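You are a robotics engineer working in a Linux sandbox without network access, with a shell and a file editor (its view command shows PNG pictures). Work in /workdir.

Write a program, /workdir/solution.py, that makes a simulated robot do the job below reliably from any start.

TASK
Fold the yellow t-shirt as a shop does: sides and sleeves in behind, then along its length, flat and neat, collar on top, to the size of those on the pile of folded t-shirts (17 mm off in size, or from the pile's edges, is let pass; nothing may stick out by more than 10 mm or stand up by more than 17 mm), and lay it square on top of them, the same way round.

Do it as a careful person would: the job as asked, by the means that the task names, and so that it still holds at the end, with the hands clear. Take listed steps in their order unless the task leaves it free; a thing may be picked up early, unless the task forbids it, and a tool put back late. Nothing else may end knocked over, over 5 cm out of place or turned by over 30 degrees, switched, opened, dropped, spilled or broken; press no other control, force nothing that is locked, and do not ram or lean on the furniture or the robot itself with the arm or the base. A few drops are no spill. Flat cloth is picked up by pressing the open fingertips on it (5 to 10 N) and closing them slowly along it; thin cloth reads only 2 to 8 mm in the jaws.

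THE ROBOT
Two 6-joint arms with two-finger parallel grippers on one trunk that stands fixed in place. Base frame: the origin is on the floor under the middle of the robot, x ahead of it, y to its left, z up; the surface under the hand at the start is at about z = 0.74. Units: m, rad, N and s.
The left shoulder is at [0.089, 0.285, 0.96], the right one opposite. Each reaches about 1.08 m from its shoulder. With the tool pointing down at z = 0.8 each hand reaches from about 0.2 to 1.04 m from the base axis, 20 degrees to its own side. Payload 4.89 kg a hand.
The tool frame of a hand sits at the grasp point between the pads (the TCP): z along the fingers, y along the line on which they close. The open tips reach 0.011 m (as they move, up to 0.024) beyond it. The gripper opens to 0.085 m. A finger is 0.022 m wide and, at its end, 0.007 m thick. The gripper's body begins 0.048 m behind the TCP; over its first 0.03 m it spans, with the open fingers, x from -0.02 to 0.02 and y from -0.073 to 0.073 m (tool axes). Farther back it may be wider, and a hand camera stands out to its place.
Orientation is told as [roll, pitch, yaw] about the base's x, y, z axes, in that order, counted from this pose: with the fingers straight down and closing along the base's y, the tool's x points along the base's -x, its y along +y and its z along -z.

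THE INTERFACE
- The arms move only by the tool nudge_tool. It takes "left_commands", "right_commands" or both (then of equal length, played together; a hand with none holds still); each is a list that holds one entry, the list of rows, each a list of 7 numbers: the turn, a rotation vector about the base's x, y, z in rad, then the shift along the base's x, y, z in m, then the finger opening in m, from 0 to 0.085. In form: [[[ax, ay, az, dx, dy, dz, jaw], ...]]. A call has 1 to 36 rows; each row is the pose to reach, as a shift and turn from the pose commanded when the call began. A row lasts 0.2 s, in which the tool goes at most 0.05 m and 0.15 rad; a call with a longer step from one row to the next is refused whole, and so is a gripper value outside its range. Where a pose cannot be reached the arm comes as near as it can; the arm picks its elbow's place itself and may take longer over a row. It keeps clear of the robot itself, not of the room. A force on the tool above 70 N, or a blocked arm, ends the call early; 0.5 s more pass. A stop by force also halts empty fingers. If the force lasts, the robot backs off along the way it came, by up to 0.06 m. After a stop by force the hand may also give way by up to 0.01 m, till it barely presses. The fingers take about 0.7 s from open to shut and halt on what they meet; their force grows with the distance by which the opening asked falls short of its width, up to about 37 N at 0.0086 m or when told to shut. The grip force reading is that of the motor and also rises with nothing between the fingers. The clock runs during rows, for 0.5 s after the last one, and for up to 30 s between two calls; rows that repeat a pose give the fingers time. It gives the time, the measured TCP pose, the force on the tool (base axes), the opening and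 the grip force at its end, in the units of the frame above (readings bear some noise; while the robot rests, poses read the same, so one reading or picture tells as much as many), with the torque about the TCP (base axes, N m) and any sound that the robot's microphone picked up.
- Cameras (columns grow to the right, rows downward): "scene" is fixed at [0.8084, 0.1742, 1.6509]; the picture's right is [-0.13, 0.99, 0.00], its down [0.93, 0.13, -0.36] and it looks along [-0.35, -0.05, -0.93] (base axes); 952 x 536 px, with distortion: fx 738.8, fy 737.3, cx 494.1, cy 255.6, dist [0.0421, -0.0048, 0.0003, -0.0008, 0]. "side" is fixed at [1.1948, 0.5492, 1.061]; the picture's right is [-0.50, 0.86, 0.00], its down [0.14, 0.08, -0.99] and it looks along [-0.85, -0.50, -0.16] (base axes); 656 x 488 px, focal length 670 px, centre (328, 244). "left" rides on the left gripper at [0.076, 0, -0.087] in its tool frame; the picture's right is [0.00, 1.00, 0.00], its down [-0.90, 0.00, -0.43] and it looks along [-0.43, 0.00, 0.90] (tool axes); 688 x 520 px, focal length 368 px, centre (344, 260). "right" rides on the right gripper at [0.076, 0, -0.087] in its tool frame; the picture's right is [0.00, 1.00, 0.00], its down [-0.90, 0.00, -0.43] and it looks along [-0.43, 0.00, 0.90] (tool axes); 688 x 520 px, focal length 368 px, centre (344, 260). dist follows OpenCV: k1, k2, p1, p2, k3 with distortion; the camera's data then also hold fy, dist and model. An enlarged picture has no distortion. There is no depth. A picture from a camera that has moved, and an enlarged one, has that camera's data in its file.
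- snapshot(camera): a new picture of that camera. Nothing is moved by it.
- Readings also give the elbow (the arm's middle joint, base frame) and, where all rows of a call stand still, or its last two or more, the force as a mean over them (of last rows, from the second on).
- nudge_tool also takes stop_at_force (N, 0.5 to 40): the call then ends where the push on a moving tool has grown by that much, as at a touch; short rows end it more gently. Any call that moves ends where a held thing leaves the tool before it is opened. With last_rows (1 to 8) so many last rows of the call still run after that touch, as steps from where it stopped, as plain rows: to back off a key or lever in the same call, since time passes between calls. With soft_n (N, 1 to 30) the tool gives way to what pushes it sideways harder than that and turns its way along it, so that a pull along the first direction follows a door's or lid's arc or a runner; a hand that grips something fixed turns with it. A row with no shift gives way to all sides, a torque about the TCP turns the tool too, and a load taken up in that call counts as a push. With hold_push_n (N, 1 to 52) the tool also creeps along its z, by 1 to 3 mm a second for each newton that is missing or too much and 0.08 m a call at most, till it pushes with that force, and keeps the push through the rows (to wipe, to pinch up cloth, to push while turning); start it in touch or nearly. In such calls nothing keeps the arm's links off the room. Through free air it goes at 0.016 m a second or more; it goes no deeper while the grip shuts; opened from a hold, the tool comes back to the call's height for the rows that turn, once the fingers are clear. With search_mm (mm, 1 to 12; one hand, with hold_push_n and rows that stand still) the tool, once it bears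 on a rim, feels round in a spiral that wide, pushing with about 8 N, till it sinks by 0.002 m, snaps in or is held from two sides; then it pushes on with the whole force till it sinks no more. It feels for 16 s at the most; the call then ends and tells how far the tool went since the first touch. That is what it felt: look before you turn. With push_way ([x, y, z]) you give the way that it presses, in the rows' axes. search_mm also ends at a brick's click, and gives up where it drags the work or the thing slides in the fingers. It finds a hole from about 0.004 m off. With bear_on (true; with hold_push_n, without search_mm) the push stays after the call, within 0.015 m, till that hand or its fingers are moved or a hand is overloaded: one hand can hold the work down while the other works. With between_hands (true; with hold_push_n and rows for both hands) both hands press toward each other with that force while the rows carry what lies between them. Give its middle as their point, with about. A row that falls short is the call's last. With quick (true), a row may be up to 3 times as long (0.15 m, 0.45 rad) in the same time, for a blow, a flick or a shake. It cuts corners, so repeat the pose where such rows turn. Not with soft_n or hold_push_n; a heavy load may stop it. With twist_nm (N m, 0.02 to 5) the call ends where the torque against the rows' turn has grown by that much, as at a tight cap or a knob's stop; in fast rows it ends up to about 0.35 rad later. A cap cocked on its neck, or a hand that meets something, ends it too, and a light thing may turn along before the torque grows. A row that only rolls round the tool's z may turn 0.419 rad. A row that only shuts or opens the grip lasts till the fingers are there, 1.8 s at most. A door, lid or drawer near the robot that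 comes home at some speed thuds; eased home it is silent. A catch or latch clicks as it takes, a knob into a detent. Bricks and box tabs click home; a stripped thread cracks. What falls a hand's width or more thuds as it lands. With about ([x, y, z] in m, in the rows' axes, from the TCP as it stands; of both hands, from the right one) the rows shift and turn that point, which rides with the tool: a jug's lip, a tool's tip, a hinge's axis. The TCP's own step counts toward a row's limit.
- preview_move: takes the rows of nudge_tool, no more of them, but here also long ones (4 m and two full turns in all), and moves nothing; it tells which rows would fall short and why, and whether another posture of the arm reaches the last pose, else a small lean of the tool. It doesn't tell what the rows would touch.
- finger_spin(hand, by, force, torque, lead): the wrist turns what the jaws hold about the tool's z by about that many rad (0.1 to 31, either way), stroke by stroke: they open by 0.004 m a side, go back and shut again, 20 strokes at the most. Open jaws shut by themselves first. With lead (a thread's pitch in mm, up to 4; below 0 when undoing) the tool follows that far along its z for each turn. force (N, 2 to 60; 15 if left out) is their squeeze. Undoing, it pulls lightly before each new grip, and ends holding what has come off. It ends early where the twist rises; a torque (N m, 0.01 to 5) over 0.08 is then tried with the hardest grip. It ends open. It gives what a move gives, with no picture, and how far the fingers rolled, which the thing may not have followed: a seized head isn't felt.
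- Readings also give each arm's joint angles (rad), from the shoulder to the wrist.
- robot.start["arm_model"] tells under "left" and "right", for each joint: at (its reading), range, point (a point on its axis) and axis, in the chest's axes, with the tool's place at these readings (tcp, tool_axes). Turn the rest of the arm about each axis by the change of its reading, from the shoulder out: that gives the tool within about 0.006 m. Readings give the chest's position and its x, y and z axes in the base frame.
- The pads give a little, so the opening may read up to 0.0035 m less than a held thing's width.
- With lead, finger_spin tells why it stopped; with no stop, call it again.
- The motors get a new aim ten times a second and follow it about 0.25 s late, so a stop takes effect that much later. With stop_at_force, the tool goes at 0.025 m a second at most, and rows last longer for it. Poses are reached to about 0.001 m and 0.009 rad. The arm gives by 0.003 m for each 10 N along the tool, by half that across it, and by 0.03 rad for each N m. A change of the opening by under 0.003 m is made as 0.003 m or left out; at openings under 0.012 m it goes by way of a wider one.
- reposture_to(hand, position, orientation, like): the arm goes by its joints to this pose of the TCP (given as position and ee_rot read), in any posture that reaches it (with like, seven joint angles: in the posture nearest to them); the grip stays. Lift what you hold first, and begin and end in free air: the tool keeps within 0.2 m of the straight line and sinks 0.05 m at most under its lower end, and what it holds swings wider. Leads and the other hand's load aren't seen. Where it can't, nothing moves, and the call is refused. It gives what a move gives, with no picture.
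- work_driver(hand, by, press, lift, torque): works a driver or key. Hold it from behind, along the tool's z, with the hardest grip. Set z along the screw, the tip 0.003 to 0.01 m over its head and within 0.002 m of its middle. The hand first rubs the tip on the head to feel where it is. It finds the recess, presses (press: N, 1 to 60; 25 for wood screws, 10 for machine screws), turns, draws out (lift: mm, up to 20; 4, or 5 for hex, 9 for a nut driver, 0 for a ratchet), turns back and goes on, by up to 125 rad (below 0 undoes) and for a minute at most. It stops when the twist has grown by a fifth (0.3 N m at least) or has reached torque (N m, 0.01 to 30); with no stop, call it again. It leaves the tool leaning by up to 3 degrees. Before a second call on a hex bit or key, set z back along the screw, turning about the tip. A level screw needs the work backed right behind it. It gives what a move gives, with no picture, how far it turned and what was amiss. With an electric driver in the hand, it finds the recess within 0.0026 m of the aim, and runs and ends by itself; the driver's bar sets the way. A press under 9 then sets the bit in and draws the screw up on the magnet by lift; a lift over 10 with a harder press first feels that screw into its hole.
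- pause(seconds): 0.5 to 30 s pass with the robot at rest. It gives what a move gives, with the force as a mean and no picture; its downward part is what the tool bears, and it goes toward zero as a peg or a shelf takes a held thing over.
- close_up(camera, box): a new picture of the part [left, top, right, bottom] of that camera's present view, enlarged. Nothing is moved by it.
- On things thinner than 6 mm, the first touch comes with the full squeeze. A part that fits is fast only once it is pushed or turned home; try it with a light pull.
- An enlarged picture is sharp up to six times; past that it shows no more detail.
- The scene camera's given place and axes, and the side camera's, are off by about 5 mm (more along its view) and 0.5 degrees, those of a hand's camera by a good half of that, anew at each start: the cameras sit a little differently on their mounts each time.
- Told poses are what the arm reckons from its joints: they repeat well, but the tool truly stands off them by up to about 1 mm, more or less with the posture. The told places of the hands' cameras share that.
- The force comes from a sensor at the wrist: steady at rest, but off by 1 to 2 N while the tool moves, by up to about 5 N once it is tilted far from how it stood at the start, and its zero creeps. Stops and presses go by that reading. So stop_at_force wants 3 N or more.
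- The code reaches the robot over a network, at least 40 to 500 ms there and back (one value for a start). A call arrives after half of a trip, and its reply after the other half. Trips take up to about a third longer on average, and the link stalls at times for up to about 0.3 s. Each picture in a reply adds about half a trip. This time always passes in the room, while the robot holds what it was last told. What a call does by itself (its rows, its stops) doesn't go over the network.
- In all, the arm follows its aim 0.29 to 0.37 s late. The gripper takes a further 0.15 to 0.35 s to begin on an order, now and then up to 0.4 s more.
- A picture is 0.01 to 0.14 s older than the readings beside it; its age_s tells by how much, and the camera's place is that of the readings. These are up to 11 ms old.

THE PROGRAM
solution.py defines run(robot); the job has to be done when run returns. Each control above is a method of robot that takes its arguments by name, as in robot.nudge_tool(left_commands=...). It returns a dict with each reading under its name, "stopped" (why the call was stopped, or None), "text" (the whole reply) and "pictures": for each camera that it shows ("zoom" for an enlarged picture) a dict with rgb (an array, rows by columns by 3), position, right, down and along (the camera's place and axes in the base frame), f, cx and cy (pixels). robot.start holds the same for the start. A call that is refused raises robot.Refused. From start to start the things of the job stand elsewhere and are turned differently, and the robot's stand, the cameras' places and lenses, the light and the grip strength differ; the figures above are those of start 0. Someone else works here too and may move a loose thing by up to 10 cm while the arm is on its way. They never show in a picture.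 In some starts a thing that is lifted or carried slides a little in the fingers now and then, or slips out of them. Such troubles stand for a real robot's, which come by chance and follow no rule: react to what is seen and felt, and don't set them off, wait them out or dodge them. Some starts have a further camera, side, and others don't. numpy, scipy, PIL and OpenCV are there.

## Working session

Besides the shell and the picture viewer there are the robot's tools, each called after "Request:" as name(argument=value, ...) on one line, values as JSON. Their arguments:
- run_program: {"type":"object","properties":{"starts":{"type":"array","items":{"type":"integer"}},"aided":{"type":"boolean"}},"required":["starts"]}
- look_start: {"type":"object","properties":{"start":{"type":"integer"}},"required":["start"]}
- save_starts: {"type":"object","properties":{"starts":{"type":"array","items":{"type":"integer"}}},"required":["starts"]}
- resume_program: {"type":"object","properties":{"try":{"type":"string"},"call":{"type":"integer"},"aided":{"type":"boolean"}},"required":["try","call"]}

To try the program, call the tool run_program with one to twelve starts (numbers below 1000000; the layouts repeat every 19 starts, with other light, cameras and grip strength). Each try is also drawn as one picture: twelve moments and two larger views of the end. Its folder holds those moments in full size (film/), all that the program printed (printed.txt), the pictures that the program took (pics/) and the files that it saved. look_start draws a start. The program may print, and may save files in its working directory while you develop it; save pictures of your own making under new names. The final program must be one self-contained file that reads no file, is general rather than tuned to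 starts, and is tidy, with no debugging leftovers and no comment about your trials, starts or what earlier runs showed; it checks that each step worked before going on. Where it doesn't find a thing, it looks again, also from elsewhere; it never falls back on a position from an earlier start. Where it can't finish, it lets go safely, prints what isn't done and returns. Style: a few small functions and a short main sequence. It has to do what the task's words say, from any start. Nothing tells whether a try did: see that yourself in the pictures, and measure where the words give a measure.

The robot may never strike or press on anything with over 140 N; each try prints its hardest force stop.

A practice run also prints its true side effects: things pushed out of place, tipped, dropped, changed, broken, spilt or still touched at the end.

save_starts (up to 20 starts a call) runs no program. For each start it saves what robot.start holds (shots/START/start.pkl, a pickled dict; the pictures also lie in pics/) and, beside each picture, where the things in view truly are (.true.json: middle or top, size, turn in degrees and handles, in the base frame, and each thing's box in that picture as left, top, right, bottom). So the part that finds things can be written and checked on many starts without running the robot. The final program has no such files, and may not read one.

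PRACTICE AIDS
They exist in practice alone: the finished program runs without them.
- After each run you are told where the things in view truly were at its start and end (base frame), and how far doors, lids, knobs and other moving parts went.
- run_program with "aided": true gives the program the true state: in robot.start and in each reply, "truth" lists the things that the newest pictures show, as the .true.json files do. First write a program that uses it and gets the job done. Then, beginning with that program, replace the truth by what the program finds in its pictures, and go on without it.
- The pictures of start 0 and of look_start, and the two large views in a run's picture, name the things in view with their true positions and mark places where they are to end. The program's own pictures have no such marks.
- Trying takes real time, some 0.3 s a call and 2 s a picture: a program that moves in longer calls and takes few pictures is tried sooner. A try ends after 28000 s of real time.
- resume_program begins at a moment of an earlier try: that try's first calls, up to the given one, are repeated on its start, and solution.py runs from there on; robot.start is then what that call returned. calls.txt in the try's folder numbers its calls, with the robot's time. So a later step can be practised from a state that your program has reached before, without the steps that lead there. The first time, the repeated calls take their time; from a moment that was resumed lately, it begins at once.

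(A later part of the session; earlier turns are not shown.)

View /workdir/viz/a.jpg

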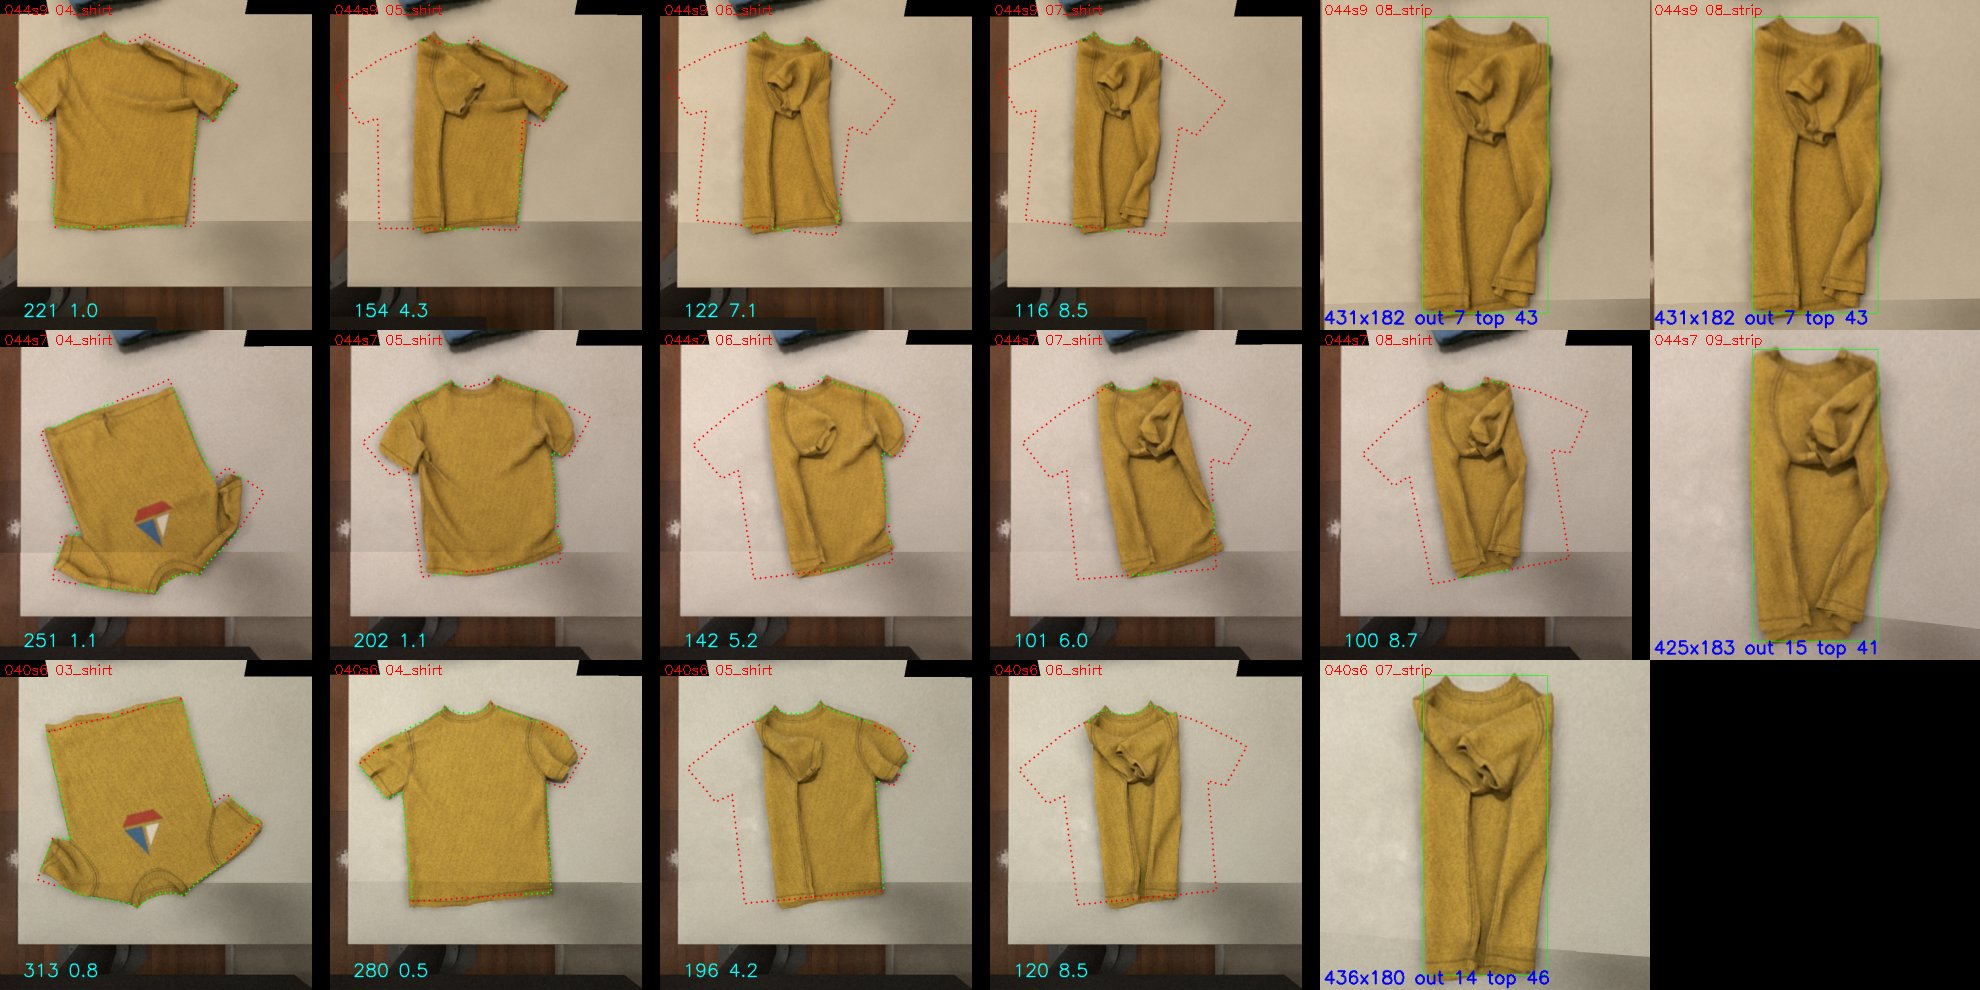

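```bash
cd /workdir; wc -l main.py tools/hooks.py; sed -n 1,420p main.py
```

```text
 1409 main.py
  171 tools/hooks.py
 1580 total
"""Spread out a crumpled yellow t-shirt, fold it as a shop does and lay it on the pile.

Places and directions on the table are complex numbers x + iy of the base frame.
A hand's pose is [x, y, height of the shut fingertips over the table, yaw, lean x, lean y, opening].
"""
from contextlib import contextmanager, suppress
from itertools import combinations, permutations, product
from types import SimpleNamespace

import cv2
import numpy as np
from scipy.ndimage import gaussian_filter, gaussian_filter1d, grey_opening, maximum_filter1d
from scipy.spatial import cKDTree
from scipy.spatial.transform import Rotation

HANDS = ("left", "right")
SIDE = {"left": 1, "right": -1}
OTHER = {"left": "right", "right": "left"}
BASE = {"left": 0.06 + 0.42j, "right": 0.06 - 0.42j}
BASE_Z, TABLE_Z, TABLE_DEPTH = 0.96, 0.74, 0.70
FINGERTIP, OPEN = 0.0245, 0.085
TOOL_DOWN = np.diag([-1.0, 1.0, -1.0])
UP = np.array([0.0, 0.0, 1.0])
SIZE_LIMIT, STICK_OUT_LIMIT, STAND_UP_LIMIT = 0.017, 0.010, 0.017


class Setback(Exception):
    """A step did not work; the shirt has to be looked at anew."""


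class Unable(Exception):
    """The job cannot be carried on."""


# ---------------------------------------------------------------- geometry

def unit(z):
    return z / (np.abs(z) + 1e-12)


def dot(a, b):
    return (a * np.conj(b)).real


def length(v):
    return np.linalg.norm(v, axis=-1)


def median(z):
    return complex(np.median(z.real), np.median(z.imag))


def space(z, height=0.0):
    return np.stack(np.broadcast_arrays(np.real(z), np.imag(z), height), -1)


def plane(p):
    return p[..., 0] + 1j * p[..., 1]


def pose(place, height, yaw, lean=0j, jaw=0.0):
    return np.stack(np.broadcast_arrays(np.real(place), np.imag(place), height, yaw, np.real(lean), np.imag(lean), jaw), -1)


def moved(q, shift=0j, rise=0.0, jaw=None):
    return q + pose(shift, rise, 0.0, jaw=0.0 if jaw is None else jaw - q[..., 6])


def tool_frames(poses):
    """TCP positions and tool axes of poses."""
    q = np.atleast_2d(poses)
    turn = Rotation.from_rotvec(space(-1j * plane(q[:, 4:6]))) * Rotation.from_rotvec(q[:, 3:4] * UP)
    axes = turn.as_matrix() @ TOOL_DOWN
    return q[:, :3] + TABLE_Z * UP - FINGERTIP * axes[:, :, 2], axes


def pose_at(hand, tip, axes, jaw):
    """The pose with the fingertips at a point over the table and the tool along given axes."""
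    lean = unit(plane(axes[:, 2])) * np.arccos(np.clip(-axes[2, 2], -1, 1))
    ahead = -plane(Rotation.from_rotvec(space(1j * lean)).apply(axes[:, 0]))
    return pose(plane(tip), tip[2], yaw_of(hand, plane(tip), ahead), lean, jaw)


def heading_to(hand, offset):
    """The direction of an arm's plane when its wrist is at an offset from its base."""
    return unit(offset) * np.exp(1j * SIDE[hand] * np.arcsin(np.minimum(1, 0.134 / np.abs(offset))))


def yaw_of(hand, place, ahead):
    """The yaw that turns the side opposite the camera to a direction, within the wrist's range."""
    heading = heading_to(hand, place - BASE[hand])
    return np.angle(heading) + np.angle(ahead / heading)


# ---------------------------------------------------------------- the arms

HAND_BALLS = np.array([
    (0, 0, 0.005, 0.018), (0, 0.035, -0.04, 0.026), (0, -0.035, -0.04, 0.026), (0, 0.04, -0.07, 0.026),
    (0, -0.04, -0.07, 0.026), (0, 0, -0.105, 0.045), (0, 0, -0.16, 0.045), (0, 0, -0.21, 0.045),
    (0, 0, -0.262, 0.05), (0.08, 0, -0.095, 0.028), (-0.055, 0, -0.10, 0.03)])
RADII = np.r_[HAND_BALLS[:, 3], [0.05] * 4, [0.045] * 5, 0.07, 0.075, [0.055] * 4, 0.075, 0.07, 0.07]
WRIST, SHOULDER = slice(0, 14), slice(-6, None)
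UPPER_ARM, FOREARM, LEAST_SPAN, ARM_SPAN = 0.425, 0.392, 0.14, 0.797
BEAM_FRONT, BEAM_TOP, MAST = 0.17, 0.80, 0.06 + 0j


def posture(hand, poses):
    """How far the arm is stretched, its wrist roll, and the centres of balls that cover it."""
    tcp, axes = tool_frames(poses)
    side, base, fingers = SIDE[hand], space(BASE[hand], BASE_Z), axes[:, :, 2]
    wrist = tcp - 0.242 * fingers - base
    heading = heading_to(hand, plane(wrist))
    ahead, across = space(heading), side * space(1j * heading)
    link = side * np.cross(fingers, across)
    link /= length(link)[:, None]
    knuckle = wrist - 0.1 * link
    forearm_end = knuckle + 0.127 * across
    out, high = (forearm_end * ahead).sum(1), forearm_end[:, 2]
    span = np.hypot(out, high)
    lift = np.arctan2(high, out) + np.arccos(
        np.clip((span ** 2 + UPPER_ARM ** 2 - FOREARM ** 2) / (2 * UPPER_ARM * span), -1, 1))
    elbow = UPPER_ARM * (np.cos(lift)[:, None] * ahead + np.sin(lift)[:, None] * UP)
    arm = [knuckle + 0.03 * link, knuckle - 0.02 * link, (knuckle + forearm_end) / 2, forearm_end + 0.015 * across]
    arm += [forearm_end + t * (elbow - forearm_end) for t in (0.18, 0.36, 0.54, 0.72, 0.88, 1)]
    arm += [t * elbow - 0.14 * across for t in (1, 0.8, 0.6, 0.4, 0.2, 0)] + [0 * elbow, 0 * elbow - 0.1 * UP]
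    balls = np.concatenate([tcp[:, None] + np.einsum("nij,kj->nki", axes, HAND_BALLS[:, :3]),
                            np.stack(arm, 1) + base], 1)
    roll = np.arctan2(-(axes[:, :, 0] * np.cross(link, fingers)).sum(1), -(axes[:, :, 0] * link).sum(1))
    return span, roll, balls


def within_reach(hand, poses, way=None):
    """The poses, leaning away from the shoulder (or a given way) as far as it takes to reach them."""
    poses = np.atleast_2d(poses)
    outward = np.zeros_like(poses)
    outward[:, 4:6] = space(unit(plane(poses) - BASE[hand]) if way is None else way)[..., :2]
    outward[posture(hand, poses)[0] <= ARM_SPAN] = 0
    low, high = np.zeros((len(poses), 1)), np.full((len(poses), 1), 1.2)
    for _ in range(9 if outward.any() else 0):
        middle = (low + high) / 2
        reached = posture(hand, poses + middle * outward)[0][:, None] <= ARM_SPAN
        low, high = np.where(reached, low, middle), np.where(reached, middle, high)
    return poses + high * outward


def timed(start, paths, speed=0.048, turn=0.14):
    """Rows that take the hands from their start poses through the paths, in step with each other."""
    count = max(len(path) for path in paths.values())
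    keys = {h: np.array([start[h], *paths.get(h, [])]) for h in HANDS}
    keys = {h: np.pad(k, ((0, count + 1 - len(k)), (0, 0)), "edge") for h, k in keys.items()}
    fine, limit = {h: [keys[h][:1]] for h in HANDS}, []
    for i, step in enumerate(np.broadcast_to(speed, count)):
        change = {h: keys[h][i + 1] - keys[h][i] for h in HANDS}
        n = 1 + int(max(max(6 * length(d[:3]) / step, 6 * length(d[3:6]) / turn) for d in change.values()))
        for h in HANDS:
            fine[h].append(keys[h][i] + np.arange(1, n + 1)[:, None] / n * change[h])
        limit += [step] * n
    fine = {h: within_reach(h, np.concatenate(fine[h])) for h in HANDS}
    effort = 0
    for h in HANDS:
        tcp, axes = tool_frames(fine[h])
        turns = Rotation.from_matrix(axes[1:] @ axes[:-1].transpose(0, 2, 1)).magnitude()
        effort = np.maximum(effort, np.maximum(length(np.diff(tcp, axis=0)) / limit, turns / turn))
    clock = np.r_[0, np.cumsum(effort + 1e-9)]
    n = int(np.ceil(clock[-1]))
    ticks = clock[-1] * np.arange(1, n + 1) / n
    return {h: np.stack([np.interp(ticks, clock, column) for column in fine[h].T], 1) for h in HANDS}


def gaps(balls, radii, others, other_radii):
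    squares = (balls ** 2).sum(2)[:, :, None] + (others ** 2).sum(2)[:, None] - 2 * balls @ others.transpose(0, 2, 1)
    return (np.sqrt(np.abs(squares)) - radii[:, None] - other_radii).min((1, 2))


def clearances(rows, table):
    """For each row, the least room (m) that it leaves to the robot itself, to what stands about, and in reach."""
    room, balls = [], {}
    for h in HANDS:
        span, roll, balls[h] = posture(h, rows[h])
        wrist = balls[h][:, WRIST]
        over_beam = np.hypot(np.maximum(0, wrist[..., 0] - BEAM_FRONT), np.maximum(0, wrist[..., 2] - BEAM_TOP))
        room += [10 * (ARM_SPAN + 0.006 - span), span - LEAST_SPAN, 0.3 * (3.0 - np.abs(roll)),
                 (TABLE_DEPTH - table.local(plane(balls[h])).imag - RADII).min(1),
                 (balls[h][:, 5:, 2] - RADII[5:]).min(1) - TABLE_Z + 0.01,
                 (np.minimum(over_beam, np.abs(plane(wrist) - MAST) - 0.03) - RADII[WRIST]).min(1),
                 gaps(wrist, RADII[WRIST], balls[h][:, SHOULDER], RADII[SHOULDER]), np.abs(plane(wrist[:, 8]) - BASE[h]) - 0.18]
        if table.obstacle:
            above = np.maximum(0, wrist[..., 2] - TABLE_Z - table.obstacle.height - 0.01)
            room.append((np.hypot(table.obstacle.distance(plane(wrist)), above) - RADII[WRIST]).min(1) + 0.02)
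    return np.min(np.broadcast_arrays(*room, gaps(balls["left"], RADII, balls["right"], RADII)), 0)


def clearance(rows, table):
    return clearances(rows, table).min()


def roomy(stages, table):
    """The numbers of the candidates that have room at all stages; a stage holds each hand's pose for every candidate."""
    kept = np.arange(len(stages[0]["left"]))
    for stage in stages:
        if len(kept):
            kept = kept[clearances({h: within_reach(h, stage[h][kept]) for h in HANDS}, table) > 0.022]
    return kept


class Arms:
    """Moves the two hands along checked paths and keeps track of where they are."""

    def __init__(self, robot, table):
        self.robot, self.table, self.reading = robot, table, robot.start
        self.pose, self.aim, self.unsure = {}, {}, set()
        for h in HANDS:
            self.take_reading(h)

    def take_reading(self, hand):
        axes = Rotation.from_euler("xyz", self.reading[hand + "_ee_rot"]).as_matrix() @ TOOL_DOWN
        tip = np.array(self.reading[hand + "_position"]) + FINGERTIP * axes[:, 2] - TABLE_Z * UP
        jaw = self.pose[hand][6] if hand in self.pose else min(OPEN, self.reading[hand + "_gripper_width"])
        self.pose[hand] = self.aim[hand] = pose_at(hand, tip, axes, jaw)

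    def room(self, paths, start=None):
        return clearance(timed(start or self.aim, paths), self.table)

    def move(self, paths, speed=0.048, **options):
        """Follows the paths; returns whether a stop that was asked for ended the move."""
        rows = timed(self.aim, paths, speed)
        if clearance(rows, self.table) < min(0.012, clearance(self.pose, self.table) - 0.003):
            raise Setback("no room for a move")
        touched = self.play({h: rows[h] for h in paths}, **options)
        if not touched and not options:
            self.aim.update({h: path[-1] + self.pose[h] - rows[h][-1] for h, path in paths.items()})
        return touched

    def play(self, rows, **options):
        for first in range(0, len(next(iter(rows.values()))), 36):
            commands, ends = {}, {}
            for h, poses in rows.items():
                part = np.asarray(poses[first:first + 36])
                tcp, axes = tool_frames(np.vstack([self.pose[h], part]))
                turns = Rotation.from_matrix(axes[1:] @ axes[0].T).as_rotvec()
                commands[h + "_commands"] = [np.c_[turns, tcp[1:] - tcp[0], np.clip(part[:, 6], 0, OPEN)].tolist()]
                ends[h] = part[-1]
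            try:
                self.reading = self.robot.nudge_tool(**commands, **options)
            except self.robot.Refused as refusal:
                raise Setback(f"a move was refused: {refusal}") from refusal
            self.pose.update(ends)
            self.aim.update(ends)
            stopped = self.reading["stopped"]
            short = any(length(tool_frames(self.pose[h])[0][0] - self.reading[h + "_position"]) > 0.012 for h in rows)
            for h in rows:
                if stopped or short or "hold_push_n" in options:
                    self.unsure.add(h)
                    self.take_reading(h)
                elif h in self.unsure and self.pose[h][2] > 0.07:
                    self.unsure.remove(h)
                    self.take_reading(h)
            if stopped and "stop_at_force" in options and "as was asked" in stopped:
                return True
            if stopped or short and "hold_push_n" not in options:
                raise Setback(stopped or "a hand fell short of its aim")
        return False

    def holds(self, hand):
        return self.pose[hand][6] == 0 and self.reading[hand + "_gripper_width"] > 0.0007

    def picture(self, camera):
        return self.robot.snapshot(camera=camera)["pictures"][camera]


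# ---------------------------------------------------------------- seeing

def project(picture, points):
    """Pixel places of points in space."""
    d = points - np.asarray(picture["position"])
    depth = np.maximum(d @ np.asarray(picture["along"]), 1e-3)
    x, y = d @ np.asarray(picture["right"]) / depth, d @ np.asarray(picture["down"]) / depth
    if picture.get("dist") is not None:
        k1, k2, p1, p2, k3 = picture["dist"]
        r2 = np.minimum(x * x + y * y, 1.5)
        gain = 1 + k1 * r2 + k2 * r2 ** 2 + k3 * r2 ** 3
        x, y = x * gain + 2 * p1 * x * y + p2 * (r2 + 2 * x * x), y * gain + p1 * (r2 + 2 * y * y) + 2 * p2 * x * y
    columns, rows = picture["f"] * x + picture["cx"], picture.get("fy", picture["f"]) * y + picture["cy"]
    return np.clip(columns, -9, 9999).astype(np.float32), np.clip(rows, -9, 9999).astype(np.float32)


def hsv(rgb):
    return cv2.cvtColor(rgb, cv2.COLOR_RGB2HSV).astype(int).transpose(2, 0, 1)


class Table:
    """The table's corner next to the robot; local places are u + iv, u along its front, v toward the wall."""

    def __init__(self, pictures):
        grid = np.add.outer(np.arange(-0.3, 1.3, 0.005), 1j * np.arange(-1.1, 1.1, 0.005))
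        floor = top = 0
        for picture in pictures:
            hue, saturation, value = hsv(cv2.GaussianBlur(picture["rgb"], (0, 0), 1))
            wood = ((hue < 16) | (hue > 170)) & (saturation > 75) & (value > 25) & (value < 175)
            pale = (saturation < 85) & (value > 95) & ~wood
            pixels = project(picture, space(grid, TABLE_Z))
            floor = np.minimum(1, floor + cv2.remap(wood.astype(np.float32), *pixels, cv2.INTER_LINEAR))
            top = np.minimum(1, top + cv2.remap(pale.astype(np.float32), *pixels, cv2.INTER_LINEAR))
        top = top * (1 - floor)
        edge = (cv2.dilate(floor, np.ones((3, 3))) > 0.5) & (top > 0.5)
        slope = np.gradient(cv2.GaussianBlur(top - floor, (0, 0), 2))
        points, inward = grid[edge], unit(slope[0] + 1j * slope[1])[edge]

        def border(direction):
            votes, bins = np.histogram(dot(points[dot(inward, direction) > 0.9], direction), np.arange(-1.5, 1.5, 0.004))
            votes = np.convolve(votes, [1, 2, 1], "same")
            return np.sqrt(votes.max()), (bins[votes.argmax()] + 0.002) * direction

        self.along = max(np.exp(1j * np.radians(np.arange(-40, 130, 0.5))), key=lambda d: border(d)[0] + border(-1j * d)[0])
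        self.back = -1j * self.along
        support, offsets = zip(border(self.along), border(self.back))
        self.corner, self.support, self.obstacle = sum(offsets), min(support), None

    def place(self, local):
        return self.corner + self.along * np.conj(local)

    def local(self, place):
        return np.conj((place - self.corner) / self.along)


def top_view(pictures, grid, height):
    """What hand pictures show beyond and between the open fingers, as seen from straight above a grid of places."""
    points = space(grid, TABLE_Z + height)
    view, nearest = np.zeros(grid.shape + (3,), np.uint8), np.full(grid.shape, np.inf)
    for picture in pictures:
        columns, rows = project(picture, points)
        high, wide = picture["rgb"].shape[:2]
        beyond = (columns >= 0) & (columns < wide - 1) & (rows >= 0) & (rows < 0.58 * high)
        between = (np.abs(columns - wide / 2) < 0.17 * wide) & (rows >= 0) & (rows < 0.92 * high)
        distance = length(points - picture["position"]) + ~beyond
        better = (beyond | between) & (distance < nearest)
        view[better] = cv2.remap(picture["rgb"], columns, rows, cv2.INTER_LINEAR)[better]
        nearest[better] = distance[better]
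    return view


def tints(view):
    """Log ratios red to green (real) and green to blue (imaginary), which shade does not change."""
    light = np.log(cv2.GaussianBlur(view, (0, 0), 0.8) + 4.0)
    return light[..., 0] - light[..., 1] + 1j * (light[..., 1] - light[..., 2])


def is_yellow(view):
    tint = tints(view)
    return (tint.imag - tint.real > 0.25) & (tint.real > 0.08)


def largest_patch(mask, grid):
    """The largest patch of a mask: its filled area and its outline with outward normals."""
    mask = cv2.morphologyEx(mask.astype(np.uint8), cv2.MORPH_OPEN, np.ones((3, 3)))
    contours = cv2.findContours(mask, cv2.RETR_EXTERNAL, cv2.CHAIN_APPROX_NONE)[0]
    if not contours:
        return None
    contour = max(contours, key=cv2.contourArea)
    filled = cv2.drawContours(np.zeros_like(mask), [contour], 0, 1, -1).astype(bool)
    points = grid[contour[:, 0, 1], contour[:, 0, 0]]
    smooth = gaussian_filter1d(points, 6, mode="wrap")
    normals = 1j * unit(np.roll(smooth, 1) - np.roll(smooth, -1))
    normals *= np.sign(dot(points - points.mean(), normals).sum())
    points = gaussian_filter1d(points, 1.5, mode="wrap")
    _, sides, angle = cv2.minAreaRect(space(points)[:, :2].astype(np.float32))
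    return SimpleNamespace(filled=filled, area=filled.sum() * abs(grid[0, 1] - grid[0, 0]) ** 2, centre=grid[filled].mean(),
                           axis=np.exp(1j * np.radians(angle)) * (1 if sides[0] > sides[1] else 1j),
                           points=points, normals=normals, tree=cKDTree(space(points)))


def find_print(view, grid, patch):
    """The middle of the print on the shirt's front, if it shows."""
    hue, saturation, value = hsv(view)
    printed = patch.filled & (saturation > 70) & (value > 40) & ((hue < 7) | (hue > 85))
    return median(grid[printed]) if printed.sum() / patch.filled.sum() * patch.area > 2e-4 else None


def relief(pictures, grid, heights):
    """For each place of a grid, the height at which two pictures show the same grain there."""
    def grain(picture, height):
        light = cv2.remap(picture["rgb"].sum(2).astype(np.float32), *project(picture, space(grid, TABLE_Z + height)), cv2.INTER_LINEAR)
        fine = np.tensordot(parallax, np.gradient(gaussian_filter(light, 0.9) - gaussian_filter(light, 3)), 1)
        return fine / np.sqrt(gaussian_filter(fine ** 2, 3.5) + 0.3)

    baseline = unit(plane(np.subtract(pictures[0]["position"], pictures[1]["position"])))
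    parallax = dot(unit(np.array([grid[1, 0], grid[0, 1]]) - grid[0, 0]), baseline)
    agreement = [gaussian_filter(grain(pictures[0], height) * grain(pictures[1], height), 6) for height in heights]
    return grey_opening(heights[np.argmax(agreement, 0)], 13)


# Half the outline of the flat shirt: from between the collar's tips, real part up, imaginary part sideways.
CUFF_TOP, CUFF_BOTTOM, HEM_CORNER = -0.114 + 0.25j, -0.194 + 0.195j, -0.42 + 0.152j
HALF_OUTLINE = [("neck", -0.019), ("neck", -0.0135 + 0.03j), ("shoulder", 0.0515j), ("shoulder", -0.0095 + 0.061j),
                ("shoulder", -0.0235 + 0.089j), ("sleeve", -0.041 + 0.133j), ("sleeve", -0.052 + 0.155j),
                ("cuff", CUFF_TOP), ("armpit", CUFF_BOTTOM), ("side", -0.18 + 0.158j), ("hem", HEM_CORNER),
                (None, HEM_CORNER.real)]


def mirrored(z, side):
    return z.real + 1j * side * np.imag(z)


def make_pattern():
    rows = []
    for (part, a), (_, b) in zip(HALF_OUTLINE, HALF_OUTLINE[1:]):
        n = round(abs(b - a) / 0.004)
        rows += [(mirrored(a + (k + 0.5) / n * (b - a), side), mirrored(-1j * unit(b - a), side), part, side,
                  {"neck": 2.5, "shoulder": 2.0, "side": 0.6, "hem": 0.6}.get(part, 1.0))
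                 for k in range(n) for side in (1, -1)]
    return SimpleNamespace(**dict(zip(("points", "normals", "part", "side", "weight"), map(np.array, zip(*rows)))))


PATTERN = make_pattern()
COLLAR = (np.abs(PATTERN.points.imag) < 0.1) & (PATTERN.part != "hem")


def settle_pattern(patch, neck, up, weight=PATTERN.weight):
    """Draws the pattern onto the outline; gives its place and how well each of its points is met."""
    for slack in (0.015, 0.01, 0.007, 0.005, 0.004, 0.004, 0.006):
```

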